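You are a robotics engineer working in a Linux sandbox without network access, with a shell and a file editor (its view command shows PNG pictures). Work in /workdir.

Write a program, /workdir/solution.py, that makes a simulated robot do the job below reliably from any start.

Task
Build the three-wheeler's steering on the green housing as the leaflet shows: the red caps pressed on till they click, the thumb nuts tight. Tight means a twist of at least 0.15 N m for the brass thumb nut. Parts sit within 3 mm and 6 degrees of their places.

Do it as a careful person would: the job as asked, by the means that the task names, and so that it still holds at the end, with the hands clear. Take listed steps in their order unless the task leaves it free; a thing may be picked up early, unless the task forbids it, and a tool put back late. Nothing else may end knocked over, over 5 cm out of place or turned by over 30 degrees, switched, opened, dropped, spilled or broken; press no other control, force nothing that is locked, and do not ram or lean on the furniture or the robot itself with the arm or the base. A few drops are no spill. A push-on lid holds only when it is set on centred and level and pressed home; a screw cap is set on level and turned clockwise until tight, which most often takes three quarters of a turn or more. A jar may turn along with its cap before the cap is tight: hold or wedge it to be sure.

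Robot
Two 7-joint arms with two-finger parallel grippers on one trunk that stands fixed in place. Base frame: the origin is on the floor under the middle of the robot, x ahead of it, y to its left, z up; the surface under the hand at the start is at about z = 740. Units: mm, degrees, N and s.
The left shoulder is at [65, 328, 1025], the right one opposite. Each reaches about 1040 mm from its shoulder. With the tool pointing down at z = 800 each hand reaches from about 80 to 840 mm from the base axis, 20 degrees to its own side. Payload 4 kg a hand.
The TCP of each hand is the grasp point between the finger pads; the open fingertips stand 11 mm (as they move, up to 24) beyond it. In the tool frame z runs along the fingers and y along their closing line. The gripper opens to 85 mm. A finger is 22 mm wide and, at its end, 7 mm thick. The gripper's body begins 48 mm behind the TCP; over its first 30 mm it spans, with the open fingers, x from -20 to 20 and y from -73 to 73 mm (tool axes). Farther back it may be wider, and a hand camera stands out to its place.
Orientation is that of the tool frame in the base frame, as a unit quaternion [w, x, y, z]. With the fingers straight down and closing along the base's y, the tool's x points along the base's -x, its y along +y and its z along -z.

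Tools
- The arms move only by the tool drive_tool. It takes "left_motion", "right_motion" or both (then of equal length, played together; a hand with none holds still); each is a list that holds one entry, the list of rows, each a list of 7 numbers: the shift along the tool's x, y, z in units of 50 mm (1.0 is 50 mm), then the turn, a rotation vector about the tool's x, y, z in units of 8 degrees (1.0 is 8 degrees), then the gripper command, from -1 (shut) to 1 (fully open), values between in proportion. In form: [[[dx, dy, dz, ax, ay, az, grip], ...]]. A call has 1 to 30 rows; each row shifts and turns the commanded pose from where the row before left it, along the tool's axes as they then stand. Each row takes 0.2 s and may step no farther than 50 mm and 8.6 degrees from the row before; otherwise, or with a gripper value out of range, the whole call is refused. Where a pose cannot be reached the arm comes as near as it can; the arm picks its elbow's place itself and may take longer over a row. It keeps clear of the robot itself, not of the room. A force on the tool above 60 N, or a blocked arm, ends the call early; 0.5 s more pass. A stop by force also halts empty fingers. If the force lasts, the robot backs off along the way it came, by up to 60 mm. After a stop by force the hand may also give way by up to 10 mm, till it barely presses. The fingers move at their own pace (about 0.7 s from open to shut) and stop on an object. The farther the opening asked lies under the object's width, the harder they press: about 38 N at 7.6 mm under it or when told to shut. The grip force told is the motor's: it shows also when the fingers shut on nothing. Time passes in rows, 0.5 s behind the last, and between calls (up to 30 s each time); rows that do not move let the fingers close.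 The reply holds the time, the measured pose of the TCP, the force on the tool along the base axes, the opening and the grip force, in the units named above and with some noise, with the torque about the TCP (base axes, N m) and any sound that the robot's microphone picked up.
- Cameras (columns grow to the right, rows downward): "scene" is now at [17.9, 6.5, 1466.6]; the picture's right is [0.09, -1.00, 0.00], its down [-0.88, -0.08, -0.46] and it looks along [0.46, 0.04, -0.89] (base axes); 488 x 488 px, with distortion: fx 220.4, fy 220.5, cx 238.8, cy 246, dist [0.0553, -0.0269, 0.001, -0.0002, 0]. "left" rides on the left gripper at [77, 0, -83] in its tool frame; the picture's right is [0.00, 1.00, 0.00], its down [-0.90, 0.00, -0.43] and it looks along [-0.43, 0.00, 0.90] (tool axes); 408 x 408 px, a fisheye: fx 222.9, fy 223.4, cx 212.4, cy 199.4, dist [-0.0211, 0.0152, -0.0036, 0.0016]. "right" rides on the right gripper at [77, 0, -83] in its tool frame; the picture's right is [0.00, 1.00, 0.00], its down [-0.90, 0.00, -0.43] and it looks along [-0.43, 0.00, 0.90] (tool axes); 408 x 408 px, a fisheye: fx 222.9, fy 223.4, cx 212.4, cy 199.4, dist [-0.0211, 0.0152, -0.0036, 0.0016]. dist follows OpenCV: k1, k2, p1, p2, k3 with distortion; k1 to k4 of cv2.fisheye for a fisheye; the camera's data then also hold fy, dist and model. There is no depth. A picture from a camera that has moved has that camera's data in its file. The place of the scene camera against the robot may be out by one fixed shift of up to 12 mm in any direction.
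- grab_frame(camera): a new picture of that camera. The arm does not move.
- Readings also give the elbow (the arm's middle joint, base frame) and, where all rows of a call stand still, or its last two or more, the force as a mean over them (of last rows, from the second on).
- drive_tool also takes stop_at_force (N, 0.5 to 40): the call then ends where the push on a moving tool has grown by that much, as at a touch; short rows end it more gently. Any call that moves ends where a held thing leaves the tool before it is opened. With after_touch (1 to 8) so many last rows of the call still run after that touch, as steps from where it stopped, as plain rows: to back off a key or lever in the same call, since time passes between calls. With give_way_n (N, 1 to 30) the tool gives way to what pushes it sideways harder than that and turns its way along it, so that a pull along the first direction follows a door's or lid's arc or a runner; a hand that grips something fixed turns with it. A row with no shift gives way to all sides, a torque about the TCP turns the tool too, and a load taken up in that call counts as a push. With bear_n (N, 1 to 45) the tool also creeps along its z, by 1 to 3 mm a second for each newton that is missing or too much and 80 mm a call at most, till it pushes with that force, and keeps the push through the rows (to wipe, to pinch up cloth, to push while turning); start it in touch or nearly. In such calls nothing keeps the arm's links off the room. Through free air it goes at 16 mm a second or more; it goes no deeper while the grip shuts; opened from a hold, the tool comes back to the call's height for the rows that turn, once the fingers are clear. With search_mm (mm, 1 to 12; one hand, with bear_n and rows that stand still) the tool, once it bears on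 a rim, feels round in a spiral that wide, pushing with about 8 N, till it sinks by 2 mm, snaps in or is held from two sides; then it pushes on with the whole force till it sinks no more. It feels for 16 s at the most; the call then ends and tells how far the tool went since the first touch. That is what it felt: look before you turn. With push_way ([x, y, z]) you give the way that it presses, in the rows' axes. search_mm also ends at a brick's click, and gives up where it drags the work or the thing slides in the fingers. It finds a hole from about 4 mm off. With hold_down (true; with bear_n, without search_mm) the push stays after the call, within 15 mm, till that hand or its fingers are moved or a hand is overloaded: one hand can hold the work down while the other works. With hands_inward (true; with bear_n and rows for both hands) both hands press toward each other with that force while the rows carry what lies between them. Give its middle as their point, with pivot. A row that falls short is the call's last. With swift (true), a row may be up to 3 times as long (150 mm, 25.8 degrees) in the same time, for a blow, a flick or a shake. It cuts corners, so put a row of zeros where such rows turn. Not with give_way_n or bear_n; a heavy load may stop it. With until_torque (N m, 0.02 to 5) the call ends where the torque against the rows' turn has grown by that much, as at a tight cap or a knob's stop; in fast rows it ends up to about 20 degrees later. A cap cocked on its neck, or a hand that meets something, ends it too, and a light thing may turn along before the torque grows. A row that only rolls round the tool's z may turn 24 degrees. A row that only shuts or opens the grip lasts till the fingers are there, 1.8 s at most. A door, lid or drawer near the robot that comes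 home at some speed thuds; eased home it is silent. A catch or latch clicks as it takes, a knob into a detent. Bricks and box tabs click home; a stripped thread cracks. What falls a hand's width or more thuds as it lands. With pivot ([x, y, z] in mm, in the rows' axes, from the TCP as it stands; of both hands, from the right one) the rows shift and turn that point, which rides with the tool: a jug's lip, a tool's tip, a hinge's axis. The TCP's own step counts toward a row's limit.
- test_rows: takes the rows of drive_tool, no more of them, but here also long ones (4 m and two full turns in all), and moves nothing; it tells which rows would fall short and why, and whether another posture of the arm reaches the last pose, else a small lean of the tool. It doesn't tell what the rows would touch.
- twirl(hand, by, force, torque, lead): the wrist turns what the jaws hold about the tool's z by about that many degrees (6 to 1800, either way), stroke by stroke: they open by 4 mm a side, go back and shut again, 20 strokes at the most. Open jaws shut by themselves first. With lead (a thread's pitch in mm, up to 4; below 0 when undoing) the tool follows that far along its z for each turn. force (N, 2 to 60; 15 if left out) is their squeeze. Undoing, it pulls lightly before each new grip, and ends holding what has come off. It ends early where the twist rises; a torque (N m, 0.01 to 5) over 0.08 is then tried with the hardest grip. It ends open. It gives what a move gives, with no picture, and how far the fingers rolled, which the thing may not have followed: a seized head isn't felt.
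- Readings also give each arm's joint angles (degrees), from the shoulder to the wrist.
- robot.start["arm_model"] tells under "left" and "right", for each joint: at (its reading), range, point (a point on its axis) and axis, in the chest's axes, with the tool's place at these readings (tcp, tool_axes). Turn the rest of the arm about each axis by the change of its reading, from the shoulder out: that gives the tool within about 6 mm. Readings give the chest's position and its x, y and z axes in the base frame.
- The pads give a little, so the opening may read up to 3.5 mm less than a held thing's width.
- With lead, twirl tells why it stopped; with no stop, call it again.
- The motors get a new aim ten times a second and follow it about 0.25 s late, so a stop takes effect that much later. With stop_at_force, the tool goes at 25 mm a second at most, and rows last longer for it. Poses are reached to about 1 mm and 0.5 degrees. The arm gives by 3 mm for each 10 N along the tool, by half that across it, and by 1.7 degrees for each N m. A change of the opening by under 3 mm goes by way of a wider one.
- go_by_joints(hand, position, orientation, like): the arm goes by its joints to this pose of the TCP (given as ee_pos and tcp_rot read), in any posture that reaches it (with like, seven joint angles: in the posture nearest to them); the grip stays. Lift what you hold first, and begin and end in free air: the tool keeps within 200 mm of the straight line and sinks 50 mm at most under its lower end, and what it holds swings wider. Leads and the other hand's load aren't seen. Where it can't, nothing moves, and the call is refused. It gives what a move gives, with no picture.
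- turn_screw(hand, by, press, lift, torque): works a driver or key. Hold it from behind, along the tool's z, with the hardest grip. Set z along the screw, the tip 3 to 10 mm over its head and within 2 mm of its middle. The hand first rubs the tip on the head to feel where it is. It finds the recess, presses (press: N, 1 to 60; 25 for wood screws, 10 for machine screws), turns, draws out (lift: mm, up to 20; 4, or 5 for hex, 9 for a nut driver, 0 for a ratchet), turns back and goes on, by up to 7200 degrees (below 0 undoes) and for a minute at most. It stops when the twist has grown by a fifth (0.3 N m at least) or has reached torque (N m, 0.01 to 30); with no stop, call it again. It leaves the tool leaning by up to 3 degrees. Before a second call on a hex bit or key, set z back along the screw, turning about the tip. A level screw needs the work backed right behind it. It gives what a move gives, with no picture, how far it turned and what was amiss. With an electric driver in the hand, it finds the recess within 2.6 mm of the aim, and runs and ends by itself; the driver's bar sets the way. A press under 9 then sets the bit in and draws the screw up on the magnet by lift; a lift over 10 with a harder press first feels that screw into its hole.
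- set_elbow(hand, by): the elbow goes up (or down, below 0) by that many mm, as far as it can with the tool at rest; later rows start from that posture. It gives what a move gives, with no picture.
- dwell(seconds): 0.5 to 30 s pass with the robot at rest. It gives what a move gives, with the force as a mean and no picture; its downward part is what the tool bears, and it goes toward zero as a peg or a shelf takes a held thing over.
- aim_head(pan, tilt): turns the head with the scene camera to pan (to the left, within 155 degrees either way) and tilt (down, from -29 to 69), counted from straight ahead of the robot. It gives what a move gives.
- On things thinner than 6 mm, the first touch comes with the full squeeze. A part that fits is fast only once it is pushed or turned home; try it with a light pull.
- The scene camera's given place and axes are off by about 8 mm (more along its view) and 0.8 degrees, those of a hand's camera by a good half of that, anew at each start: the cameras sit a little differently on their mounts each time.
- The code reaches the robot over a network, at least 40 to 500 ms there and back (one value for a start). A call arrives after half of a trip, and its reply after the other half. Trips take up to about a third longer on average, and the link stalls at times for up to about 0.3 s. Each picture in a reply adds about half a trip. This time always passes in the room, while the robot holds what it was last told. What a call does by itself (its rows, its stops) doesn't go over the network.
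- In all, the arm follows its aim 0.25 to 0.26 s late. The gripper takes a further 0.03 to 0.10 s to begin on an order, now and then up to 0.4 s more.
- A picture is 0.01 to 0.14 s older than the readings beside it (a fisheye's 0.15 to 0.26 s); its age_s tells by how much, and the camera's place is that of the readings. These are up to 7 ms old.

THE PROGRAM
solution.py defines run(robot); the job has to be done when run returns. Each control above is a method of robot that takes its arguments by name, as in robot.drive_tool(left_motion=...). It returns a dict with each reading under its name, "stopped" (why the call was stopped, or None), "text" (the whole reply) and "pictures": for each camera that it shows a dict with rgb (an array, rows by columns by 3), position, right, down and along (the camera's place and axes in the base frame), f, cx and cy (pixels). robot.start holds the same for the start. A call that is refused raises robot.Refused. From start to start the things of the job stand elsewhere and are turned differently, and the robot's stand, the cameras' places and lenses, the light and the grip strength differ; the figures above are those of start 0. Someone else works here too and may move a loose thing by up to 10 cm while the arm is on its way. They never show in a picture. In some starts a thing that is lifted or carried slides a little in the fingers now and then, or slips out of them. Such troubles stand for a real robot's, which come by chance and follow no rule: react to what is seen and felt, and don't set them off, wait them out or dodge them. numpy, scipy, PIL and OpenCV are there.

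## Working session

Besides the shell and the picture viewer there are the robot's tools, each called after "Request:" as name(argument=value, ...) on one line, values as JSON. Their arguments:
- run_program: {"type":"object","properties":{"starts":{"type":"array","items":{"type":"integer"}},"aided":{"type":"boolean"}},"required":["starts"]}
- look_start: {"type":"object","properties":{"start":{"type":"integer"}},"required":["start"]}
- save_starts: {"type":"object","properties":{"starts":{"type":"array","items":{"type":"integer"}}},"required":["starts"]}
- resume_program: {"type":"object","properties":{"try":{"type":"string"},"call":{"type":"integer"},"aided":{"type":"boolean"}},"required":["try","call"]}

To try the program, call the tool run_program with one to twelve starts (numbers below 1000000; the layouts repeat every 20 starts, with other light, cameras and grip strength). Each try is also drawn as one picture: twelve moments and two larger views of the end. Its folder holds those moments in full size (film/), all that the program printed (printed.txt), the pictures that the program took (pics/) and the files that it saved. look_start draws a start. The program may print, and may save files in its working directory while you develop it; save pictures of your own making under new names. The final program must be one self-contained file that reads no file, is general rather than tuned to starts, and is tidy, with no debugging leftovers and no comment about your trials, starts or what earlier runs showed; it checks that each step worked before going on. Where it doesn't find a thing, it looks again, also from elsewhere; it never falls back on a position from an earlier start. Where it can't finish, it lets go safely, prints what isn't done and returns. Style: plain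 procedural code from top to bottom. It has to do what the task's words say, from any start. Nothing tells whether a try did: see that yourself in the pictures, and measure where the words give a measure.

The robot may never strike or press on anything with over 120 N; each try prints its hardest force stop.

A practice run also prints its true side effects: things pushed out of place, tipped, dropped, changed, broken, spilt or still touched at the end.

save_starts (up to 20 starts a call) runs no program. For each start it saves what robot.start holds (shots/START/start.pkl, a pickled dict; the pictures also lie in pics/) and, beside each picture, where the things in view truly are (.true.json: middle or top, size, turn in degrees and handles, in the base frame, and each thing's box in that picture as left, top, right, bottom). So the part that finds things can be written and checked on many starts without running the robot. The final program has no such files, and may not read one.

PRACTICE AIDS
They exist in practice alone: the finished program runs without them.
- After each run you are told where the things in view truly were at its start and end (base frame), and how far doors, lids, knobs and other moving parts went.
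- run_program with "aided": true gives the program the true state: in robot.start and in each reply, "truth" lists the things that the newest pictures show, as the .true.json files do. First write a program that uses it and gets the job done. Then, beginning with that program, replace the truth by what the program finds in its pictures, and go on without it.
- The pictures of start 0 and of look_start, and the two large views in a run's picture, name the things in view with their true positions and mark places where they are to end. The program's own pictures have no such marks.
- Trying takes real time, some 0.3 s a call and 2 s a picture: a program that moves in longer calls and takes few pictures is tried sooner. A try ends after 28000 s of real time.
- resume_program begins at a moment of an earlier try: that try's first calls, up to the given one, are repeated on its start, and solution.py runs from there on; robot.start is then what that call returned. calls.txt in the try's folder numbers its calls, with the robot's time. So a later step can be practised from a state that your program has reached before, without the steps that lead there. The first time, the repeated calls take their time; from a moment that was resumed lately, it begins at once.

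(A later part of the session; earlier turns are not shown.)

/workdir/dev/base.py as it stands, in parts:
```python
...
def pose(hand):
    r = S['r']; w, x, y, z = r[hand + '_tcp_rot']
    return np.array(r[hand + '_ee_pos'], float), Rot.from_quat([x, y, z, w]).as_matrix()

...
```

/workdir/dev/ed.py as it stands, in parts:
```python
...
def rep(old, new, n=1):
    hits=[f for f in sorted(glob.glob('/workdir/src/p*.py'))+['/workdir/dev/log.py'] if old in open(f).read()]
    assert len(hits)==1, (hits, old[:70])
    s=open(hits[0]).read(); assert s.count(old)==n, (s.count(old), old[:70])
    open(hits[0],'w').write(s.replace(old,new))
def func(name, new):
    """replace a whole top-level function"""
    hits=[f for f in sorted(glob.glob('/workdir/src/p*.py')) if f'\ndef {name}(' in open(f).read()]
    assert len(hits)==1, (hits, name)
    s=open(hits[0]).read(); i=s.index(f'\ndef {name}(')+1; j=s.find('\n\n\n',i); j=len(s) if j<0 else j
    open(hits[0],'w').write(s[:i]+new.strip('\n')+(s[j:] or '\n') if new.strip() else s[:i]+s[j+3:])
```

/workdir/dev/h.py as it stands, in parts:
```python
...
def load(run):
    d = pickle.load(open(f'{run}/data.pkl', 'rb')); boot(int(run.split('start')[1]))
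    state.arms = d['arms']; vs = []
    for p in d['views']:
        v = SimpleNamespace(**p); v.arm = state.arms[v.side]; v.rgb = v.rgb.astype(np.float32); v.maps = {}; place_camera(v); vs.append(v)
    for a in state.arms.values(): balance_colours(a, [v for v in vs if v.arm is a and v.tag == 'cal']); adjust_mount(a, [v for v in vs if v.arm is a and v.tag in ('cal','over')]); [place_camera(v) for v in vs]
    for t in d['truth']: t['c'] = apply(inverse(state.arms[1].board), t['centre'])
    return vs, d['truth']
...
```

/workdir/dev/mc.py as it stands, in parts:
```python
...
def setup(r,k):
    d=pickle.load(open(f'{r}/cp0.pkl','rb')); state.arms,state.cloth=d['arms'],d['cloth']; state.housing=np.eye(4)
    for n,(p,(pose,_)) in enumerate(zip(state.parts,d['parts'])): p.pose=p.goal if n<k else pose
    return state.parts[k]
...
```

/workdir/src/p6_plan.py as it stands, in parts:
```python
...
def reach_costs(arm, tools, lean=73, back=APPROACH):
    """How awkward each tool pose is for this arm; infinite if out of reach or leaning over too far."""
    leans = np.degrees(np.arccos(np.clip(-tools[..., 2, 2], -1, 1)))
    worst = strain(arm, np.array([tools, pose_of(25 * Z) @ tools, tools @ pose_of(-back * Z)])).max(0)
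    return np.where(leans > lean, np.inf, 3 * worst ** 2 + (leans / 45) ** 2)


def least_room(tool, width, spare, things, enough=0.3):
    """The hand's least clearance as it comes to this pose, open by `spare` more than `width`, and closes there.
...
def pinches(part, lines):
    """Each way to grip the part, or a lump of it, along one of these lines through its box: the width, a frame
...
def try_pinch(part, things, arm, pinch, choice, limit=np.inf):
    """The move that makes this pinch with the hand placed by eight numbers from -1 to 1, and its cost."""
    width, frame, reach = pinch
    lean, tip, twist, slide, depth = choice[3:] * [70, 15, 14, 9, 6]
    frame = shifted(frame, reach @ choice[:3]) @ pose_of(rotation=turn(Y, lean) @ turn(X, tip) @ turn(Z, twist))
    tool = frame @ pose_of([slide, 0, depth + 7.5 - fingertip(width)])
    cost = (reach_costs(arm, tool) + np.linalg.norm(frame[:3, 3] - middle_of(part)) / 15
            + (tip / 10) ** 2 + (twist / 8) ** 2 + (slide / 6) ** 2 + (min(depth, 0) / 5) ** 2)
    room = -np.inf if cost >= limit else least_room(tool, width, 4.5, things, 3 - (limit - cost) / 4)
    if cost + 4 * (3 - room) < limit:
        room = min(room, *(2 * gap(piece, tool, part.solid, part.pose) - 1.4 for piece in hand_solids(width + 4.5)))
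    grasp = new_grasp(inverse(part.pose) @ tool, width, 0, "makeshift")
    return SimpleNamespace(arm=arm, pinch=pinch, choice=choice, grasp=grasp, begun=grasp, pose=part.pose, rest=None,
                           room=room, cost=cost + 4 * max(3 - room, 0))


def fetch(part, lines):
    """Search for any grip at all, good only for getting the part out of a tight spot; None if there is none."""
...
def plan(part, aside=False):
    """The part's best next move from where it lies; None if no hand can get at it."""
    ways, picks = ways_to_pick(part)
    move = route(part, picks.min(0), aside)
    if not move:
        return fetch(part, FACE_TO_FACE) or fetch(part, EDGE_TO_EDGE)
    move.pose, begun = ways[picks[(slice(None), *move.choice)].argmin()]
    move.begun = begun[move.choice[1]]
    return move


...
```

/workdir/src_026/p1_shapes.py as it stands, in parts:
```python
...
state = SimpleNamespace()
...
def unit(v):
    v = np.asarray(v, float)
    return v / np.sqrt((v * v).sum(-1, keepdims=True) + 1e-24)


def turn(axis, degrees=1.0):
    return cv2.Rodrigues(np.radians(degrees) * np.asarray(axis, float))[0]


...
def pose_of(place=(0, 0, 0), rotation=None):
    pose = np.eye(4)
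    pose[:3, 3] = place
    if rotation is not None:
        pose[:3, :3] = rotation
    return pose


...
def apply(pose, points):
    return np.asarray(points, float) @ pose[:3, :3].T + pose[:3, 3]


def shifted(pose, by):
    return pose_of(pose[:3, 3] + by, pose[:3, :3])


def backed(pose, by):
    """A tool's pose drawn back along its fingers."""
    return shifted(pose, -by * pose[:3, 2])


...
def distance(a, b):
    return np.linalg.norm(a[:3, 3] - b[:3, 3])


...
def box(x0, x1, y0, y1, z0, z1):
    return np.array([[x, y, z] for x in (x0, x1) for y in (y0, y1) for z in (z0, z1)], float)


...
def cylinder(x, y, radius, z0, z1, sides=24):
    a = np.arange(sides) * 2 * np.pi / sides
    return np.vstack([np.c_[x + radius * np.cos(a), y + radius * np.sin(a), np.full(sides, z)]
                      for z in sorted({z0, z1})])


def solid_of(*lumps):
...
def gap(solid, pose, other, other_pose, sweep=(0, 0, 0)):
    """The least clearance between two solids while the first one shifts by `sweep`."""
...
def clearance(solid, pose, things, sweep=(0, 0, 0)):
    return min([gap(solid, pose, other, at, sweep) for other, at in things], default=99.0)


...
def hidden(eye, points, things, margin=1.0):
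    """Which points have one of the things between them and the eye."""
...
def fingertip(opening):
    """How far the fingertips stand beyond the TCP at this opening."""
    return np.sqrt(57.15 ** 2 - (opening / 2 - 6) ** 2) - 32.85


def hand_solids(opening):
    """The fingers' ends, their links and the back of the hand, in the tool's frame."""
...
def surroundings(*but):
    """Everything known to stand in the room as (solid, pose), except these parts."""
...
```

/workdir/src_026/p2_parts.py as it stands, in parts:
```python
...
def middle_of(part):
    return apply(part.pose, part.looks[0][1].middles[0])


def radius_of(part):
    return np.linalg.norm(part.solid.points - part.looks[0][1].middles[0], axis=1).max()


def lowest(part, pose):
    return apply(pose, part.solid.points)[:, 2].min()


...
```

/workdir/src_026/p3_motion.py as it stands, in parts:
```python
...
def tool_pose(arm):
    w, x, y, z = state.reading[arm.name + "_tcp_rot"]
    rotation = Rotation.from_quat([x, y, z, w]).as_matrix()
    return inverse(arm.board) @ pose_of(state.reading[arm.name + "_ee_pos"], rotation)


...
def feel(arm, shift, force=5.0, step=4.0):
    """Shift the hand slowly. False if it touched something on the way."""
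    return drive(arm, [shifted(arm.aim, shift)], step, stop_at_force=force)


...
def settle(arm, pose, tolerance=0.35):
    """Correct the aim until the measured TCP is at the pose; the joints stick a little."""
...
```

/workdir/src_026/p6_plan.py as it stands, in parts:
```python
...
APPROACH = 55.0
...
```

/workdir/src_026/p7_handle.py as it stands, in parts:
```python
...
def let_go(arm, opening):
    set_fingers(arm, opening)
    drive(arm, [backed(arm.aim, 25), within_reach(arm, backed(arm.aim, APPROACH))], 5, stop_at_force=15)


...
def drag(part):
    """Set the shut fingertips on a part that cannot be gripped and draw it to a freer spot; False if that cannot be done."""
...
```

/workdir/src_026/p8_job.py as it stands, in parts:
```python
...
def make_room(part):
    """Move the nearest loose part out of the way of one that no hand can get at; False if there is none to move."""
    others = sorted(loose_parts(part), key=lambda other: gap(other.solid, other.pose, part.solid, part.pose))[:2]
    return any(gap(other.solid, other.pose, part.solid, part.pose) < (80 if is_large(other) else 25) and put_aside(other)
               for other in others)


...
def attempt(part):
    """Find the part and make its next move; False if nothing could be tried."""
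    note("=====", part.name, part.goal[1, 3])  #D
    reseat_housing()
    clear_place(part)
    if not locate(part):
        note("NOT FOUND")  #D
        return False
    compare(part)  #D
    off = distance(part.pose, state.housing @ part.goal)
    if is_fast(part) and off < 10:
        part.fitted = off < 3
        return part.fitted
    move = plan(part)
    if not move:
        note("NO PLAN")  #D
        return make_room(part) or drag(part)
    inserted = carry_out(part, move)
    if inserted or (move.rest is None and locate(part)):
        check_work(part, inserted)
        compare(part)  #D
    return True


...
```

```bash
cd /workdir && cat dev/push.py | head -60; sed -n '/^def settle/,$p' src/p3_motion.py; ls dev/*.pkl
```

```text
def plan_push(part):
    """How to slide the part toward open ground with closed fingers: the hand, its pose and its shift, or None."""
    things, middle, hand = surroundings(part), middle_of(part), hand_solids(0)
    column = solid_of(box(0, 0, 0, 0, 25, 90))
    ways = [0 * X] + [turn(Z, a) @ X * far for far in (16, 32) for a in range(0, 360, 20)]
    rooms = [clearance(column, pose_of(middle + way), things) for way in ways]
    leans = [0 * X] + [turn(Z, a) @ X * lean for lean in (20, 40, 55) for a in range(0, 360, 30)]
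    tools = [backed(pose_of(middle, turn(lean) @ turn(Z, yaw) @ turn(Y, 180)), fingertip(0))
             for lean in leans for yaw in range(0, 360, 30)]
    tools = [shifted(tool, (lowest(part, part.pose) + 1.5 - apply(tool, hand[0].points)[:, 2].min()) * Z) for tool in tools]
    tools = [(arm, tool) for tool in tools for arm in state.arms.values() if reach_costs(arm, tool) < 4]
    for room, way in sorted(zip(rooms, ways), key=lambda pair: -pair[0]):
        if room < rooms[0] + 3 or clearance(part.solid, shifted(part.pose, 2 * Z), things, way) < -1.5:
            continue
        for arm, tool in tools:
            while gap(hand[0], tool, part.solid, part.pose, -APPROACH * tool[:3, 2]) < 1:
                tool = shifted(tool, -2.5 * unit(way))
            sweeps = [(tool, way)] + [(pose, -APPROACH * tool[:3, 2]) for pose in (tool, shifted(tool, way))]
            if all(clearance(solid, pose, things, sweep) > margin
                   for solid, margin in zip(hand, (0.3, 1.8, 6)) for pose, sweep in sweeps):
                return arm, tool, way
    return None


def settle(arm, pose, tolerance=0.35):
    """Correct the aim until the measured TCP is at the pose; the joints stick a little."""
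    for _ in range(5):
        now = tool_pose(arm)
        error = pose[:3, 3] - now[:3, 3]
        if np.hypot(*error[:2]) < tolerance and abs(error[2]) < tolerance + 0.3 and angle(pose, now) < 0.5:
            return
        gain = 1.0 if np.linalg.norm(error) > 1.5 else 0.7
        roll = turn_vector(pose[:3, :3] @ now[:3, :3].T) * (angle(pose, now) > 0.4)
        if not drive(arm, [pose_of(arm.aim[:3, 3] + gain * error, turn(roll) @ arm.aim[:3, :3])], 5, stop_at_force=8):
            return


def set_posture(arm, pose):
    """Go to a pose in free air by the joints, ending with the elbow straight up."""
    target = arm.board @ pose
    x, y, z, w = Rotation.from_matrix(target[:3, :3]).as_quat().tolist()
    try:
        state.reading = state.robot.go_by_joints(
            hand=arm.name, position=target[:3, 3].tolist(), orientation=[w, x, y, z],
            like=(joints_for(arm, pose) * arm.signs).tolist())
    except state.robot.Refused:
        return False
    arrived = distance(tool_pose(arm), pose) < 3
    arm.aim = pose if arrived else tool_pose(arm)
    return arrived


def elbow_room(arm):
    return WALL_Y - apply(inverse(arm.board), state.reading[arm.name + "_elbow"])[1]


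def raise_elbow(arm):
    """The elbow drifts sideways as the hand turns; bring it back up, and sooner if it nears the wall."""
    if elbow_room(arm) < 135 and joints_of(arm)[2] < -8:
        note("tuck", elbow_room(arm), joints_of(arm)[2])  #D
        if set_posture(arm, arm.aim):
            note("tucked", elbow_room(arm), joints_of(arm)[2])  #D
            return
    elif abs(joints_of(arm)[2]) < 25:
        return
    state.reading = state.robot.set_elbow(hand=arm.name, by=300)
    drive(arm, [arm.aim], pause=2)
    note("elbow", joints_of(arm)[2], elbow_room(arm))  #D


def follow(arm, way, step, **options):
    """Drive along a way through free air, in stages so short that the elbow cannot drift into the wall.

    False if the robot stops, or if the wrist has swung through its straight posture.
    """
    while way and joints_of(arm)[5] > 0:
        count = max(int((elbow_room(arm) - 75) / 15), 3)
        if not drive(arm, way[:count], step, pause=2, **options):
            return False
        raise_elbow(arm)
        way = way[count:]
    return joints_of(arm)[5] > 0


def swing(arm, start, end):
    """Poses along an even turn of the joints, never sinking below the straight line."""
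    q0, q1 = joints_for(arm, start), joints_for(arm, end)
    count = int(max(np.abs(q1 - q0).max() / 7.5, distance(start, end) / 40)) + 1
    path = []
    for share in np.arange(1, count) / count:
        pose = pose_for(arm, q0 + share * (q1 - q0))
        pose[2, 3] = start[2, 3] + share * (end[2, 3] - start[2, 3])
        path.append(within_reach(arm, pose))
    return path + [end]


def holding(arm):
    return arm.opening == 0 and opening_of(arm) > 2.5


def travel(arm, goal, held=None):
    """Bring the hand, and the part it holds, to a pose in free air by the lowest clear way."""
    other = state.arms[-arm.side]
    if goal is not arm.home and distance(other.aim, other.home) > 30:
        travel(other, other.home)
    things = surroundings(held)
    load = [(solid, np.eye(4)) for solid in hand_solids(max(arm.opening, opening_of(arm)))]
    load += [(held.solid, held.hold)] if held else []
    best = None
    for height, corner in product((TABLE_Z, 40, 70, 100, 130, 160, 200, 240), ((400, 600), (140, 480), (60, 420))):
        lifted = [within_reach(arm, shifted(pose, max(0, height - pose[2, 3]) * Z)) for pose in (arm.aim, goal)]
        ends = [shifted(pose, [*np.minimum(corner - pose[:2, 3], 0), 0]) for pose in lifted]
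        path = [lifted[0], ends[0], *swing(arm, *ends), lifted[1]]
        room = min(clearance(solid, pose @ at, things, (after @ at - pose @ at)[:3, 3])
                   for pose, after in zip(path, path[1:]) for solid, at in load)
        if best is None or room > best[0] + 1:
            best = room, [arm.aim, *path, goal]
        if room > 13:
            break
    if best[0] < 8: note("TIGHT:", best[0], arm.aim[:3, 3], goal[:3, 3])  #D
    way = [pose for before, pose in zip(best[1], best[1][1:]) if not np.allclose(before, pose, atol=1e-3)]
    if follow(arm, way or [goal], 30 if held else 45, **({"stop_at_force": 10} if best[0] < 3 else {})):
        return True
    note("TRAVEL FAILED", goal[:3, 3], goal[:3, 2], distance(goal, tool_pose(arm)), angle(goal, tool_pose(arm)), joints_of(arm), joints_for(arm, goal))  #D
    if held and not holding(arm):
        return False
    feel(arm, within_reach(arm, shifted(arm.aim, max(0, 170 - arm.aim[2, 3]) * Z))[:3, 3] - arm.aim[:3, 3], 15)
    above = within_reach(arm, shifted(goal, max(0, 170 - goal[2, 3]) * Z))
    return set_posture(arm, above) and drive(arm, [goal], 30, pause=2)


dev/block.pkl
dev/cap.pkl
dev/h.pkl
dev/h2.pkl
dev/k.pkl
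dev/knuckle.pkl
dev/mc_drop.pkl
dev/mc_moved.pkl
dev/mc_start.pkl
dev/mcb1.pkl
dev/mcb1r.pkl
dev/mcb2.pkl
dev/mcb2r.pkl
dev/poses20.pkl
dev/poses22.pkl
dev/poses25.pkl
dev/poses29.pkl
dev/poses31.pkl
dev/poses32.pkl
dev/poses33.pkl
dev/poses34.pkl
dev/poses36.pkl
dev/poses39.pkl
dev/rod.pkl
```

```bash
cd /workdir && cat > dev/slips.py <<'E'
import re,glob,sys,numpy as np,collections
C=collections.Counter(); n=0
for r in sorted(glob.glob('runs/'+sys.argv[1])):
    try: L=open(r+'/log.txt').read().splitlines()
    except: continue
    if not any('checkpoint' in l for l in L): continue
    n+=1; cur=''
    for i,l in enumerate(L):
        w=l.split()
        if '=====' in l: cur=w[3]
        if 'held thing left' in l and not any('TEST' in x for x in L[max(i-4,0):i+2]):
            nxt=next((re.sub(' +',' ',x)[12:75] for x in L[i:] if ' ? '+cur in x),'')
            tf=next((re.sub(' +',' ',x).split('FAILED')[1][:60] for x in L[i:i+2] if 'TRAVEL FAILED' in x),'')
            C[cur]+=1; print(r[5:],w[1],cur,'|',tf.split('[')[1:2],tf.split(']')[2][:8] if tf else '','|',nxt)
print(n,C)
E
python3 dev/slips.py '0[12]*'
```

```text
014_start1 #198 bush | []  | ? bush [ -69.6 -195.7 -30. ] tilt 0 [0. 0. 1.] truth [ -69.9 -1
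014_start1 #220 bush | [' -0.7 -66.4 81.2] ']  10.99 0 | ? bush [ -46.4 -103.3 -38. ] tilt 0 [ 0. -0. 1.] truth [ -46.1 
014_start17 #247 bush | []  | ? bush [-39.8 47.4 1.7] tilt 0 [0. 0. 1.] truth [-40.3 46.8 1.9
015_start0 #577 nut | ['-0.1 32.1 86.7] ']  270.29  |  ? nut [-55.6 340.3 -37.5] tilt 0 [-0. -0. 1.] truth [-56. 339.
015_start10 #325 knuckle | ['-190.4 -375.5 41.2] ']  417.57  | ? knuckle [ 247.8 -295.2 -22.4] tilt 90 [-0.8 -0.6 0. ] truth [
015_start10 #403 knuckle | [' -10.6 -115.1 109.4] ']  0.89 0. | ? knuckle [ -12. -142.9 -9.4] tilt 35 [ 0. -0.6 0.8] truth [ -1
015_start14 #133 block | ['-50.7 -36. 56.3] ']  73.90 9 | ? block [ 59.2 -126. -32. ] tilt 0 [0. 0. 1.] truth [ 59.7 -125
015_start2 #348 knuckle | []  | ? knuckle [ 0.9 466.4 -22.5] tilt 90 [-0.8 0.6 0. ] truth [ 1.6
017_start18 #851 nut | [' 0.7 -31.3 85.9] ']  191.42  |  ? nut [-12.4 203.1 -33.7] tilt 180 [-0. 0. -1.] truth [-12.5 2
017_start20 #353 knuckle | ['-200.8 73. 46.2] ']  4.01 0. | ? knuckle [-193.4 100.6 -21.9] tilt 37 [0.2 0.6 0.8] truth [-19
017_start25 #291 knuckle | []  | ? knuckle [-4.3 93. 14.7] tilt 2 [-0. -0. 1.] truth [-4.2 93.3 
017_start29 #129 block | ['-53.6 75. 54.5] ']  1.16 0. | ? block [-62.2 117.2 -32. ] tilt 0 [-0. 0. 1.] truth [-61.9 116
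017_start29 #206 block | ['-50.7 -17.5 54.2] ']  66.83 1 | ? block [ -20.2 -170.1 -32. ] tilt 0 [ 0. -0. 1.] truth [ -20.3
017_start4 #687 knuckle | ['-238. 334.5 5.3] ']  180.07  |  ? knuckle [-408.6 175.6 -16.1] tilt 90 [ 0. 1. -0.] truth [-40
019_start40 #698 plate | ['-5.5 8.4 82.5] ']  141.60  |  ? plate [122.4 -95.8 -25.9] tilt 0 [-0. 0. 1.] truth [122.3 -9
019_start44 #239 bush | []  | ? bush [ -70.3 -195.6 -30. ] tilt 0 [0. 0. 1.] truth [ -70.1 -1
019_start56 #625 nut | [' -0.3 -31.2 86.2] ']  199.90  |  ? nut [ -16.2 -282.9 -33.7] tilt 180 [ 0. -0. -1.] truth [ -15
019_start59 #65 reflector | ['-77.7 0.3 62.5] ']  166.18  |  reflector [-134.2 -231.9 -38. ] tilt 0 [0. 0. 1.] truth [-134.
022_start46 #328 rod | []  | ? rod [140.3 105.6 -18.8] tilt 0 [-0. 0. 1.] truth [139.8 106. 
022_start60 #660 nut | ['-1.2 31.5 86.6] ']  57.50 0 |  ? nut [-18.7 139.6 -33.7] tilt 180 [-0. -0. -1.] truth [-18.7 
022_start62 #378 rod | ['-215.7 290.8 4.6] ']  194.38  | ? rod [-48.4 441.4 -42.7] tilt 90 [ 1. 0. -0.] truth [-48.3 441
023_start100 #359 knuckle | [' -9.3 115. 104.7] ']  193.04  | ? knuckle [-177.9 180.6 93. ] tilt 39 [-0.6 0.3 0.8]
023_start100 #516 rod | ['-51. -0.1 80. ] ']  161.58  |  ? rod [ 39.8 124. 99.1] tilt 5 [-0.1 -0. 1. ]
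023_start101 #491 plate | ['-209.5 -92.8 12.6] ']  298.13  | ? plate [ 117.6 -107. -25.9] tilt 0 [ 0. -0. 1.]
023_start102 #480 rod | [' 9.1 460.2 7.2] ']  0.52 0. |  ? rod [ 15.4 469.3 -42.8] tilt 106 [ 1. -0. -0.3]
023_start102 #757 plate | []  |  ? plate [ 140.1 -105.2 -2. ] tilt 0 [-0. -0. 1.]
023_start102 #822 nut | [' 0.3 31.5 86.5] ']  152.16  |  ? nut [ -8.7 176.3 112.8] tilt 0 [ 0. -0. 1.]
023_start116 #116 reflector | []  | ? reflector [-274.4 -204.9 -38. ] tilt 0 [ 0. -0. 1.]
023_start117 #494 plate | [' -1.9 -8.1 100.8] ']  192.65  |  ? plate [ 139.2 -103.5 -16.7] tilt 1 [-0. 0. 1.]
024_start75 #144 block | ['-50.7 -29.3 54.4] ']  89.85 1 | ? block [ -27.1 -105.9 40.6] tilt 0 [-0. 0. 1.] truth [ -20.2 -
024_start81 #844 rod | []  |  ? rod [-16.1 -14. 18.6] tilt 13 [-0.2 -0.2 1. ] truth [-16.5 -
027_start136 #109 reflector | ['-174.4 -23.6 2.5] ']  86.38 1 | ? reflector [-272.7 -6. -48.5] tilt 90 [ 1. 0. -0.]
93 Counter({'knuckle': 7, 'nut': 5, 'rod': 5, 'bush': 4, 'block': 4, 'plate': 4, 'reflector': 3})
```

```bash
cd /workdir && export OMP_NUM_THREADS=1 OPENBLAS_NUM_THREADS=1 && cat > dev/nudge.py <<'E'
def search(part, trial, options):
    dice, things = np.random.default_rng(len(part.tries)), surroundings(part)
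    moves = [trial(part, things, arm, options[dice.integers(len(options))], dice.uniform(-1, 1, 8) * dice.uniform(0.3, 1))
             for arm in state.arms.values() for _ in range(500)]
    for keep, step in ((30, 0.4), (16, 0.25), (8, 0.15), (4, 0.1), (2, 0.05)):
        moves = sorted(moves, key=lambda move: move.cost)[:keep]
        for k in list(range(keep)) * (600 // keep):
            old = moves[k]
            choice = np.clip(old.choice + dice.normal(0, step, 8) * (dice.random(8) < 0.5), -1, 1)
            moves[k] = min(old, trial(part, things, old.arm, old.option, choice, old.cost), key=lambda move: move.cost)
    return min((move for move in moves if move.room > 0.3), key=lambda move: move.cost, default=None)

def openness(place, things):
    sky = np.vstack([cylinder(0, 0, r, 60, 60, 24)[:24] for r in (15, 30, 50, 80)])
    return np.mean([~hidden(eye, eye + sky, things) for eye in place + cylinder(0, 0, 6, 0, 0, 4)[:4]])

def slides(part):
    things, middle = surroundings(part), middle_of(part)
    ways = [way for way in (turn(Z, a) @ X * far for far in (7, 14, 22, 32) for a in range(0, 360, 20))
            if clearance(part.solid, shifted(part.pose, 2 * unit(way) + 2 * Z), things, way) > 0]
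    gains = [openness(middle + way, things) - openness(middle, things) for way in ways]
    return [(way, gain) for way, gain in zip(ways, gains) if gain > 0.01]

def try_push(part, things, arm, option, choice, limit=np.inf):
    way, gain = option
    lx, ly, roll, aside, up = choice[:5] * [70, 70, 180, 14, 1]
    tool = backed(pose_of(middle_of(part) + aside * unit(np.cross(Z, way)), turn(np.array([lx, ly, 0])) @ turn(Z, roll) @ turn(Y, 180)), fingertip(0))
    zs = apply(part.pose, part.solid.points)[:, 2]
    tool = shifted(tool, (np.interp(up, (-1, 1), (zs.min() + 1, zs.max() - 2.5)) - apply(tool, hand_solids(2)[0].points)[:, 2].min()) * Z)
    cost, room = reach_costs(arm, tool) + (aside / 6) ** 2 - 20 * gain, -np.inf
    if cost < limit:
        for _ in range(12):
            g = gap(hand_solids(2)[0], tool, part.solid, part.pose, -APPROACH * tool[:3, 2])
            if g > 1: break
            tool = shifted(tool, (g - 1.5) * unit(way))
        end = shifted(tool, way + 2 * unit(way))
        cost += reach_costs(arm, end) * 0
        e = 3 - (limit - cost) / 4
        room = least_room(tool, 2, 0, things, e)
        if room > e: room = min(room, least_room(end, 2, 0, things, e), g - 0.5 + 5 * (g > 1))
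    return SimpleNamespace(arm=arm, option=option, choice=choice, tool=tool, room=room, cost=np.nan_to_num(cost + 4 * max(3 - room, 0), nan=1e9))
def push_plan(p):
    o = slides(p)
    return o and search(p, try_push, o)
E
cat > dev/mcb3.py <<'E'
import sys; half=int(sys.argv[1]); sys.argv=['x','moved','1','0']
exec(open('/workdir/dev/mc.py').read()); exec(open('/workdir/dev/nudge.py').read())
cases=[c[:3] for n in (1,2) for c in pickle.load(open(f'/workdir/dev/mcb{n}r.pkl','rb')) if not c[3] and not c[4]]
cases.append(('/workdir/runs/027_start132',2,pose_of([87.5,9.5,-32],turn(Z,43.5))))
for r,k,q in cases[half::2]:
    p=setup(r,k); p.pose=q; log=[]
    for o in state.parts[k+1:]:
        if o.pose is not None and gap(o.solid,o.pose,p.solid,q)<80: o.pose=None
    for n in range(4):
        p.tries=[0]*n
        m=plan(p)
        if m: break
        s=push_plan(p)
        if not s: break
        p.pose=shifted(p.pose,s.option[0]); log.append(f"{p.pose[:2,3].round()} g{s.option[1]:.2f} a{s.choice[3]*14:.0f} {s.tool[:3,2].round(1)}")
    print(r[-3:],q[:2,3].round(),'OK' if m else 'no',*log,flush=True)
E
(time python3 dev/mcb3.py 0 > /tmp/o1) 2>&1 | grep -v '^$' | head -20 & python3 dev/mcb3.py 1 > /tmp/o2 2>&1; wait; cat /tmp/o1 /tmp/o2 | sed 's/  */ /g'
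```

```text
<string>:37: RuntimeWarning: invalid value encountered in multiply
real	3m51.661s
user	3m48.982s
sys	0m0.062s
132 [72. 5.] no [78. 1.] g0.06 a10 [-0.2 -0.8 -0.5]
108 [ 65. -36.] OK [ 87. -36.] g0.22 a-6 [-0. 0.6 -0.8]
123 [81. 7.] OK [111. -4.] g0.58 a14 [-0.1 -0.8 -0.6]
126 [ 70. -28.] OK [100. -17.] g0.39 a-14 [-0. 0.6 -0.8]
122 [ 67. -353.] OK
126 [68. 10.] no
126 [ 65. -14.] OK [96. -3.] g0.47 a-14 [-0.2 0.9 -0.5]
123 [86. 7.] OK [111. -13.] g0.46 a11 [-0.2 -0.6 -0.8]
122 [ 84. -289.] OK
123 [ 70. -25.] OK [ 91. -33.] g0.42 a-12 [-0.1 0.6 -0.8]
<string>:37: RuntimeWarning: invalid value encountered in multiply
126 [78. -0.] OK [95. 14.] g0.44 a-14 [-0.2 0.8 -0.5]
126 [75. -6.] no
136 [75. 11.] OK [97. 11.] g0.46 a13 [-0.3 -0.8 -0.5]
126 [79. 10.] OK [110. -1.] g0.57 a10 [-0.3 -0.8 -0.6]
132 [ 64. -35.] OK [ 85. -43.] g0.30 a-6 [-0.2 0.7 -0.7]
123 [78. 2.] OK [103. -19.] g0.58 a14 [-0.3 -0.8 -0.5]
123 [ 78. -10.] OK
123 [78. 4.] no
132 [67. 11.] no [73. 7.] g0.03 a12 [-0.2 -0.8 -0.6] [78. 2.] g0.06 a8 [-0.2 -0.8 -0.5]
132 [88. 10.] OK [112. -11.] g0.43 a12 [-0.2 -0.6 -0.8]
```

```bash
cd /workdir && export OMP_NUM_THREADS=1 OPENBLAS_NUM_THREADS=1 && sed -i '/cost += reach_costs(arm, end) \* 0/d' dev/nudge.py && cat > dev/mcb4.py <<'E'
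import sys; half=int(sys.argv[1]); sys.argv=['x','moved','1','0']
exec(open('/workdir/dev/mc.py').read()); exec(open('/workdir/dev/nudge.py').read())
cases=[c[:3] for c in pickle.load(open(f'/workdir/dev/mc_drop.pkl','rb')) if not c[3]]
def travel(*a): return False
def note(*a):
    if a[0]=='fetch': log.append(f'f{a[1][1]:.1f}')
    if a[0]=='DRAG:': log.append(f'DRAG{a[1][:2].round()}')
for r,k,q in cases[half::2]:
    p=setup(r,k); p.pose=q; log=[]
    for o in state.parts[k+1:]:
        if o.pose is not None and gap(o.solid,o.pose,p.solid,q)<25: o.pose=None
    drag(p)
    for n in range(3):
        p.tries=[0]*n
        m=plan(p)
        if m: break
        s=push_plan(p)
        if not s: break
        p.pose=shifted(p.pose,s.option[0]); log.append(f"{p.pose[:2,3].round()} g{s.option[1]:.2f} a{s.choice[3]*14:.0f}")
    print(r[-3:],p.name,q[:3,3].round(),q[2,2].round(),'OK' if m else 'no',*log,flush=True)
E
(time python3 dev/mcb4.py 0 > /tmp/o1) 2>&1 | grep -v '^$' | head -20 & python3 dev/mcb4.py 1 > /tmp/o2 2>&1; wait; cat /tmp/o1 /tmp/o2 | sed 's/  */ /g'
```

```text
real	6m29.053s
user	6m25.991s
sys	0m0.095s
t53 bush [-14. -50. 2.] 1.0 OK f0.1 f0.1 [-30. -78.] g0.09 a-6
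t44 nut [-5. 7. 6.] -1.0 no f-5.1 f-4.5
t56 nut [ -30. -101. -34.] -1.0 no f-8.0 f-8.4
t41 cap [-43. -97. -34.] -1.0 OK f-1.1 f-0.5 [ -59. -124.] g0.30 a-6
t41 cap [ -33. -112. -34.] -1.0 OK f-1.1 f-1.0 [ -63. -101.] g0.42 a14
t40 nut [-32. 45. 6.] 1.0 no f-5.1 f-5.2
t50 nut [ 9. -71. -34.] -1.0 no f-11.0 f-11.6
t49 nut [ -6. 92. -34.] 1.0 no f-6.5 f-7.3
t50 bush [-13. 69. -38.] 1.0 OK f-0.4 f-0.4 [-37. 90.] g0.43 a-9
t53 nut [ 32. 96. -34.] 1.0 no f-5.5 f-5.9
t40 plate [ 80. -49. -36.] 1.0 no DRAG[8. 0.] f-0.8 f-0.5 [ 77. -55.] g0.02 a-0 f-1.0 f-0.7 [ 70. -67.] g0.01 a3 f-0.5 f-1.0
t59 cap [-51. -85. -34.] 1.0 OK f-4.1 f-1.7 [ -56. -116.] g0.29 a-11 f3.0
t50 nut [-14. 87. -34.] -1.0 no f-6.4 f-7.1
t45 nut [-31. 71. -34.] 1.0 no f-10.7 f-12.5
t49 nut [-5. -7. 12.] 0.0 no f-0.9 f-4.5
t52 cap [-54. -44. 6.] -1.0 no f-1.2 f-1.1
t45 cap [-33. 91. -33.] 0.0 no f-6.4 f-6.5
t44 cap [-47. -87. -33.] 0.0 OK f-1.1 f-0.9 [-79. -87.] g0.34 a11 f2.6
t56 nut [ 38. 83. -34.] 1.0 OK f-3.1 f-2.7 [ 42. 105.] g0.03 a-14 f2.7
t41 cap [-18. -95. -33.] 0.0 no f-7.5 f-7.0
t49 nut [-7. 2. 6.] 1.0 no f-2.1 f-4.5
t56 nut [-38. -52. 6.] -1.0 no f-3.2 f-2.5
```

```bash
cd /workdir && export OMP_NUM_THREADS=1 OPENBLAS_NUM_THREADS=1 && sed -n '1,/^def solid_of/p' src/p1_shapes.py; sed -n '/^def feel/,/^def settle/p' src/p3_motion.py; cat dev/ed.py
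```

```text
"""Build the three-wheeler's steering on the green housing, step by step as the leaflet shows.

Every part is found by fitting its outline to the hand cameras' pictures, picked with a grasp
that is checked for reach and clearance, measured again in the fingers and lowered by touch.

Poses are 4 x 4 matrices in the board's frame: the origin lies on top of the housing midway
between its kingpins, x points away from the robot, y to its left, z up. Units: mm, degrees, N.
"""
from itertools import product
from types import SimpleNamespace

import cv2
import numpy as np
from scipy.ndimage import gaussian_filter1d, map_coordinates
from scipy.spatial.transform import Rotation

X, Y, Z = np.eye(3)
state = SimpleNamespace()


# ---------------------------------------------------------------- poses

def unit(v):
    v = np.asarray(v, float)
    return v / np.sqrt((v * v).sum(-1, keepdims=True) + 1e-24)


def turn(axis, degrees=1.0):
    return cv2.Rodrigues(np.radians(degrees) * np.asarray(axis, float))[0]


def turn_vector(rotation):
    return np.degrees(Rotation.from_matrix(rotation).as_rotvec())


def pose_of(place=(0, 0, 0), rotation=None):
    pose = np.eye(4)
    pose[:3, 3] = place
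    if rotation is not None:
        pose[:3, :3] = rotation
    return pose


def inverse(pose):
    return pose_of(-pose[:3, 3] @ pose[:3, :3], pose[:3, :3].T)


def apply(pose, points):
    return np.asarray(points, float) @ pose[:3, :3].T + pose[:3, 3]


def shifted(pose, by):
    return pose_of(pose[:3, 3] + by, pose[:3, :3])


def backed(pose, by):
    """A tool's pose drawn back along its fingers."""
    return shifted(pose, -by * pose[:3, 2])


def turned_about(pose, point, rotation):
    return pose_of(point + rotation @ (pose[:3, 3] - point), rotation @ pose[:3, :3])


def distance(a, b):
    return np.linalg.norm(a[:3, 3] - b[:3, 3])


def angle(a, b):
    return np.degrees(np.arccos(np.clip((np.sum(a[:3, :3] * b[:3, :3]) - 1) / 2, -1, 1)))


def up_turn(direction):
    """The shortest rotation that makes this direction point up."""
    direction = unit(direction)
    axis = np.cross(direction, Z) if abs(direction[2]) < 0.999999 else X
    return turn(unit(axis), np.degrees(np.arccos(np.clip(direction[2], -1, 1))))


# ---------------------------------------------------------------- solids
# A solid is a union of convex lumps, each given by its corner points.

BEARINGS = unit(np.unique(np.round(
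    [turn(axis, a) @ np.roll(axis, 1) for axis in (X, Y, Z) for a in np.arange(0, 360, 22.5)]
    + [unit([x, y, z]) for x in (-1, 1) for y in (-1, 1) for z in (-1, 1)], 6) + 0.0, axis=0))


def box(x0, x1, y0, y1, z0, z1):
    return np.array([[x, y, z] for x in (x0, x1) for y in (y0, y1) for z in (z0, z1)], float)


def bevelled(x, y, z):
    return np.vstack([box(-1, 1, -1, 1, -1, 1) * ([x, y, z] - 0.7 * (1 - axis)) for axis in (X, Y, Z)])


def cylinder(x, y, radius, z0, z1, sides=24):
    a = np.arange(sides) * 2 * np.pi / sides
    return np.vstack([np.c_[x + radius * np.cos(a), y + radius * np.sin(a), np.full(sides, z)]
                      for z in sorted({z0, z1})])


def solid_of(*lumps):
def feel(arm, shift, force=5.0, step=4.0):
    """Shift the hand slowly. False if it touched something on the way."""
    return drive(arm, [shifted(arm.aim, shift)], step, stop_at_force=force)


def press(arm, force, depth=0, **options):
    """Bear straight down with this force, long enough to sink by this depth."""
    drive(arm, [arm.aim], pause=2 + int(depth / 2), bear_n=force, push_way=(-arm.aim[2, :3]).tolist(), **options)


def settle(arm, pose, tolerance=0.35):
import glob
def rep(old, new, n=1):
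    hits=[f for f in sorted(glob.glob('/workdir/src/p*.py'))+['/workdir/dev/log.py'] if old in open(f).read()]
    assert len(hits)==1, (hits, old[:70])
    s=open(hits[0]).read(); assert s.count(old)==n, (s.count(old), old[:70])
    open(hits[0],'w').write(s.replace(old,new))
def func(name, new):
    """replace a whole top-level function"""
    hits=[f for f in sorted(glob.glob('/workdir/src/p*.py')) if f'\ndef {name}(' in open(f).read()]
    assert len(hits)==1, (hits, name)
    s=open(hits[0]).read(); i=s.index(f'\ndef {name}(')+1; j=s.find('\n\n\n',i); j=len(s) if j<0 else j
    open(hits[0],'w').write(s[:i]+new.strip('\n')+(s[j:] or '\n') if new.strip() else s[:i]+s[j+3:])
```

```bash
cd /workdir && export OMP_NUM_THREADS=1 OPENBLAS_NUM_THREADS=1 && cat > /tmp/e.py <<'E'
exec(open('dev/ed.py').read())
rep('''    return SimpleNamespace(arm=arm, pinch=pinch, choice=choice,''','''    return SimpleNamespace(arm=arm, option=pinch, choice=choice,''')
func('fetch','''def openness(place, things):
    """The share of the sky that a small part at this place can see."""
    sky = np.vstack([cylinder(0, 0, radius, 60, 60) for radius in (15, 30, 50, 80)])
    return np.mean([~hidden(eye, eye + sky, things) for eye in place + cylinder(0, 0, 6, 0, 0, 4)])


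def slides(part):
    """Each free way along the ground that takes the part more into the open, and by how much."""
    things, middle = surroundings(part), middle_of(part)
    ways = [way for way in (turn(Z, a) @ X * far for far in (7, 14, 22, 32) for a in range(0, 360, 20))
            if clearance(part.solid, shifted(part.pose, 2 * unit(way) + 2 * Z), things, way) > 0]
    gains = np.array([openness(middle + way, things) for way in ways]) - openness(middle, things)
    return [(way, gain) for way, gain in zip(ways, gains) if gain > 0.01]


def try_push(part, things, arm, slide, choice, limit=np.inf):
    """The move that makes the part slide so, with the shut fingers placed by six numbers from -1 to 1, and its cost."""
    (way, gain), fingers, middle = slide, hand_solids(2)[0], middle_of(part)
    heights = apply(part.pose, part.solid.points)[:, 2]
    start = middle - unit(way) * (radius_of(part) + 8 + 12 * choice[3]) + unit(np.cross(Z, way)) * 16 * choice[4]
    tool = backed(pose_of(start, turn(choice[:3] * [70, 70, 0]) @ turn(Z, 180 * choice[2]) @ turn(Y, 180)), fingertip(2))
    floor = np.interp(choice[5], (-1, 1), (heights.min() + 1, heights.max() - 4))
    tool = shifted(tool, (floor - apply(tool, fingers.points)[:, 2].min()) * Z)
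    run_up = gap(fingers, tool, part.solid, part.pose, -APPROACH * tool[:3, 2])
    stroke = way + max(run_up, 0) * unit(way)
    miss = max(gap(fingers, tool, solid_of(box(0, 0, 0, 0, -3, 3)), pose_of(middle), 60 * unit(way)), 0)
    cost = (reach_costs(arm, np.array([tool, shifted(tool, stroke)])).max() + abs(run_up) / 8 + choice[5] / 2
            - 20 * gain / (1 + (miss / 6) ** 2))
    room = 2 * run_up - 1.4
    for pose in (tool, shifted(tool, stroke), shifted(tool, stroke / 2)):
        if cost + 4 * max(3 - room, 0) < limit:
            room = min(room, least_room(pose, 2, 0, things, 3 - (limit - cost) / 4))
    return SimpleNamespace(arm=arm, option=slide, choice=choice, tool=tool, stroke=stroke,
                           room=room, cost=cost + 4 * max(3 - room, 0))


def search(part, attempt, options):
    """The best move that a random search finds for a part in a tight spot; None if no move has room.

    Less room will do each time that nothing could be tried.
    """
    dice, things = np.random.default_rng(len(part.tries)), surroundings(part)
    moves = [attempt(part, things, arm, options[dice.integers(len(options))], dice.uniform(-1, 1, 8) * dice.uniform(0.3, 1))
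             for arm in state.arms.values() for _ in range(500 * bool(options))]
    for keep, step in ((30, 0.4), (16, 0.25), (8, 0.15), (4, 0.1), (2, 0.05)):
        moves = sorted((move for move in moves if np.isfinite(move.cost)), key=lambda move: move.cost)[:keep]
        for k in list(range(len(moves))) * (600 // keep):
            old = moves[k]
            choice = np.clip(old.choice + dice.normal(0, step, 8) * (dice.random(8) < 0.5), -1, 1)
            moves[k] = min(old, attempt(part, things, old.arm, old.option, choice, old.cost), key=lambda move: move.cost)
    note("fetch", [(move.cost, move.room) for move in moves][:1])  #D
    enough = 0.3 - 0.8 * part.tries.count(False)
    return min((move for move in moves if move.room > enough), key=lambda move: move.cost, default=None)
'''.replace('attempt','trial'))
rep('return fetch(part, FACE_TO_FACE) or fetch(part, EDGE_TO_EDGE)','return search(part, try_pinch, pinches(part, FACE_TO_FACE)) or search(part, try_pinch, pinches(part, EDGE_TO_EDGE))')
func('drag','''def push(part):
    """Push a part that cannot be gripped toward open ground with the shut fingers; False if that cannot be done."""
    move = search(part, try_push, slides(part))
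    if move:
        note("PUSH:", move.option, move.stroke, move.tool[:3, 2], move.choice, move.room)  #D
        move.arm.opening = 1.0
        if travel(move.arm, backed(move.tool, APPROACH)):
            settle(move.arm, backed(move.tool, APPROACH - 6))
            if feel(move.arm, (APPROACH - 6) * move.tool[:3, 2]) or distance(tool_pose(move.arm), move.tool) < 3:
                feel(move.arm, move.stroke, 4, 2)
            let_go(move.arm, 1)
    return bool(move)
''')
rep('make_room(part) or drag(part)','make_room(part) or push(part)')
E
python3 /tmp/e.py
for f in dev/mcb3.py dev/mcb4.py; do sed -i "s#; exec(open('/workdir/dev/nudge.py').read())##; s/s=push_plan(p)/s=search(p,try_push,slides(p))/; s/choice\[3\]\*14/choice[4]*16/; /^    drag(p)/d; s/a\[1\]\[1\]:.1f/(a[1] or [(0,-99)])[0][1]:.1f/" $f; done
(time python3 dev/mcb3.py 0 > /tmp/o1) 2>&1 | grep -v '^$' | head -20 & python3 dev/mcb3.py 1 > /tmp/o2 2>&1; wait; cat /tmp/o1 /tmp/o2 | sed 's/  */ /g'
```

```text
real	4m49.023s
user	4m47.215s
sys	0m0.092s
132 [72. 5.] OK [78. 1.] g0.06 a16 [-0.2 -0.7 -0.7] [91. 6.] g0.33 a-16 [-0.3 0.8 -0.5]
108 [ 65. -36.] OK [ 90. -15.] g0.01 a-16 [ 0.1 0.6 -0.8]
123 [81. 7.] OK [79. 14.] g0.01 a-16 [-0.2 -0.4 -0.9]
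126 [ 70. -28.] OK [ 80. -19.] g0.01 a-15 [ 0. 0.3 -0.9]
122 [ 67. -353.] OK
126 [68. 10.] OK [74. 6.] g0.03 a16 [ 0. -0.8 -0.6]
126 [ 65. -14.] no [76. -5.] g0.07 a-16 [-0.2 0.8 -0.5]
123 [86. 7.] OK [81. 39.] g0.27 a-16 [-0.2 -0.4 -0.9]
122 [ 84. -289.] OK
123 [ 70. -25.] OK [ 91. -18.] g0.27 a-13 [ 0. 0.7 -0.7]
126 [78. -0.] OK [77. 7.] g0.01 a-16 [-0.2 0.6 -0.8]
126 [75. -6.] no
136 [75. 11.] OK [100. -10.] g0.51 a16 [-0. -0.8 -0.6]
126 [79. 10.] OK [104. -11.] g0.51 a15 [ 0. -0.8 -0.6]
132 [ 64. -35.] OK [ 77. -31.] g0.01 a-16 [-0.3 0.7 -0.6]
123 [78. 2.] no
123 [ 78. -10.] OK
123 [78. 4.] OK [81. -2.] g0.08 a16 [ 0.1 -0.8 -0.6] [ 84. -16.] g0.10 a16 [-0.3 -0.5 -0.8]
132 [67. 11.] no
132 [88. 10.] OK [82. 41.] g0.31 a-16 [-0.1 0.2 -1. ]
```

```bash
cd /workdir && export OMP_NUM_THREADS=1 OPENBLAS_NUM_THREADS=1 && cat > /tmp/e.py <<'E'
exec(open('dev/ed.py').read())
rep('''    miss = max(gap(fingers, tool, solid_of(box(0, 0, 0, 0, -3, 3)), pose_of(middle), 60 * unit(way)), 0)
    cost = (reach_costs(arm, np.array([tool, shifted(tool, stroke)])).max() + abs(run_up) / 8 + choice[5] / 2
            - 20 * gain / (1 + (miss / 6) ** 2))
    room = 2 * run_up - 1.4
''','''    bite = -gap(fingers, tool, part.solid, part.pose, stroke)
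    cost = reach_costs(arm, np.array([tool, shifted(tool, stroke)])).max() + abs(run_up) / 8 - 3 * gain ** 0.5 * min(bite, 10)
    room = min(2 * run_up - 1.4, bite - 2)
''')
rep('tool=tool, stroke=stroke,','tool=tool, stroke=stroke, bite=bite,')
rep('* 16 * choice[4]','* 20 * choice[4]')
rep('heights.max() - 4','heights.max() - 3')
E
python3 /tmp/e.py
for f in dev/mcb3.py dev/mcb4.py; do sed -i "s/a{s.choice\[4\]\*16:.0f}/a{s.choice[4]*20:.0f} b{s.bite:.0f} r{s.room:.1f}/" $f; done
(time python3 dev/mcb3.py 0 > /tmp/o1) 2>&1 | grep -v '^$' | head -20 & python3 dev/mcb3.py 1 > /tmp/o2 2>&1; wait; cat /tmp/o1 /tmp/o2 | sed 's/  */ /g'
```

```text
real	3m44.917s
user	3m43.826s
sys	0m0.093s
132 [72. 5.] no
108 [ 65. -36.] OK [ 90. -15.] g0.01 a-19 b9 r3.0 [-0.1 0.3 -0.9]
123 [81. 7.] OK [ 86. -25.] g0.26 a20 b7 r2.3 [-0.2 -0.4 -0.9]
126 [ 70. -28.] OK [94. -7.] g0.23 a-20 b8 r3.0 [-0.1 0.5 -0.9]
122 [ 67. -353.] OK
126 [68. 10.] OK [ 93. -10.] g0.46 a20 b6 r0.6 [-0.1 -0.8 -0.6]
126 [ 65. -14.] OK [82. -0.] g0.17 a-19 b4 r0.9 [-0.2 0.7 -0.6]
123 [86. 7.] OK [81. 39.] g0.27 a-20 b10 r3.0 [-0.1 -0.2 -1. ]
122 [ 84. -289.] OK
123 [ 70. -25.] OK [95. -5.] g0.29 a-19 b6 r3.0 [ 0. 0.8 -0.6]
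126 [78. -0.] OK [ 74. -22.] g0.12 a20 b4 r1.9 [-0.2 -0.2 -1. ]
126 [75. -6.] OK [92. 8.] g0.38 a-20 b5 r0.5 [-0.2 0.7 -0.6]
136 [75. 11.] OK [100. -10.] g0.51 a18 b6 r1.8 [-0.1 -0.8 -0.5]
126 [79. 10.] OK [ 85. -22.] g0.21 a20 b7 r2.6 [-0.2 -0.3 -0.9]
132 [ 64. -35.] OK [ 94. -24.] g0.20 a-20 b3 r1.3 [-0.2 0.2 -1. ]
123 [78. 2.] OK [103. -19.] g0.58 a20 b6 r0.4 [-0. -0.8 -0.6]
123 [ 78. -10.] OK
123 [78. 4.] OK [ 74. -18.] g0.03 a20 b5 r2.0 [-0.2 -0.3 -0.9]
132 [67. 11.] OK [81. 7.] g0.16 a18 b3 r0.8 [-0.1 -0.7 -0.7] [111. -4.] g0.58 a20 b5 r0.0 [-0.1 -0.6 -0.8]
132 [88. 10.] OK [82. 41.] g0.31 a-19 b9 r3.0 [ 0. 0. -1.]
```

```bash
cd /workdir && export OMP_NUM_THREADS=1 OPENBLAS_NUM_THREADS=1 && cat > /tmp/e.py <<'E'
exec(open('dev/ed.py').read())
func('try_push','''def try_push(part, things, arm, slide, choice, limit=np.inf):
    """The move that makes the part slide so, with the shut fingers placed by six numbers from -1 to 1, and its cost."""
    (way, gain), fingers, middle = slide, hand_solids(2)[0], middle_of(part)
    half = middle[2] - lowest(part, part.pose)
    start = middle - unit(way) * (radius_of(part) + 8 + 12 * choice[3]) + unit(np.cross(Z, way)) * 16 * choice[4]
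    tool = backed(pose_of(start, turn(choice[:3] * [70, 70, 0]) @ turn(Z, 180 * choice[2]) @ turn(Y, 180)), fingertip(2))
    tool = shifted(tool, (middle[2] + choice[5] * (half - 1) - apply(tool, fingers.points)[:, 2].min()) * Z)
    run_up = gap(fingers, tool, part.solid, part.pose, -APPROACH * tool[:3, 2])
    stroke = way + max(run_up, 0) * unit(way)
    off_centre = gap(fingers, tool, solid_of(box(0, 0, 0, 0, -half, 0)), pose_of(middle), 60 * unit(way))
    cost = reach_costs(arm, np.array([tool, shifted(tool, stroke)])).max() + abs(run_up) / 8 - 20 * gain
    room = min(2 * run_up - 1.4, 2 - off_centre / 2)
    for pose in (tool, shifted(tool, stroke), shifted(tool, stroke / 2)):
        if cost + 4 * max(3 - room, 0) < limit:
            room = min(room, least_room(pose, 2, 0, things, 3 - (limit - cost) / 4))
    return SimpleNamespace(arm=arm, option=slide, choice=choice, tool=tool, stroke=stroke,
                           room=room, cost=cost + 4 * max(3 - room, 0))
''')
E
python3 /tmp/e.py
for f in dev/mcb3.py dev/mcb4.py; do sed -i "s/ b{s.bite:.0f}//" $f; done
python3 - <<'E'
for f in ('dev/mcb3.py','dev/mcb4.py'):
    s=open('/workdir/'+f).read()
    s=s.replace("for n in range(4):\n        p.tries=[0]*n","p.tries=[]\n    for n in range(6):").replace("for n in range(3):\n        p.tries=[0]*n","p.tries=[]\n    for n in range(6):")
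    s=s.replace("        if not s: break\n","        p.tries.append(bool(s))\n        if p.tries.count(False)==3: break\n        if not s: log.append('-'); continue\n")
    open('/workdir/'+f,'w').write(s)
E
(python3 dev/mcb3.py 0; python3 dev/mcb4.py 0) > /tmp/o1 2>&1 & (python3 dev/mcb3.py 1; python3 dev/mcb4.py 1) > /tmp/o2 2>&1; wait; cat /tmp/o1 /tmp/o2 | sed 's/  */ /g'
```

```text
Still running in the background as job /tmp/bash_jobs.1000/f2975aedacaf (pid 11453).
```

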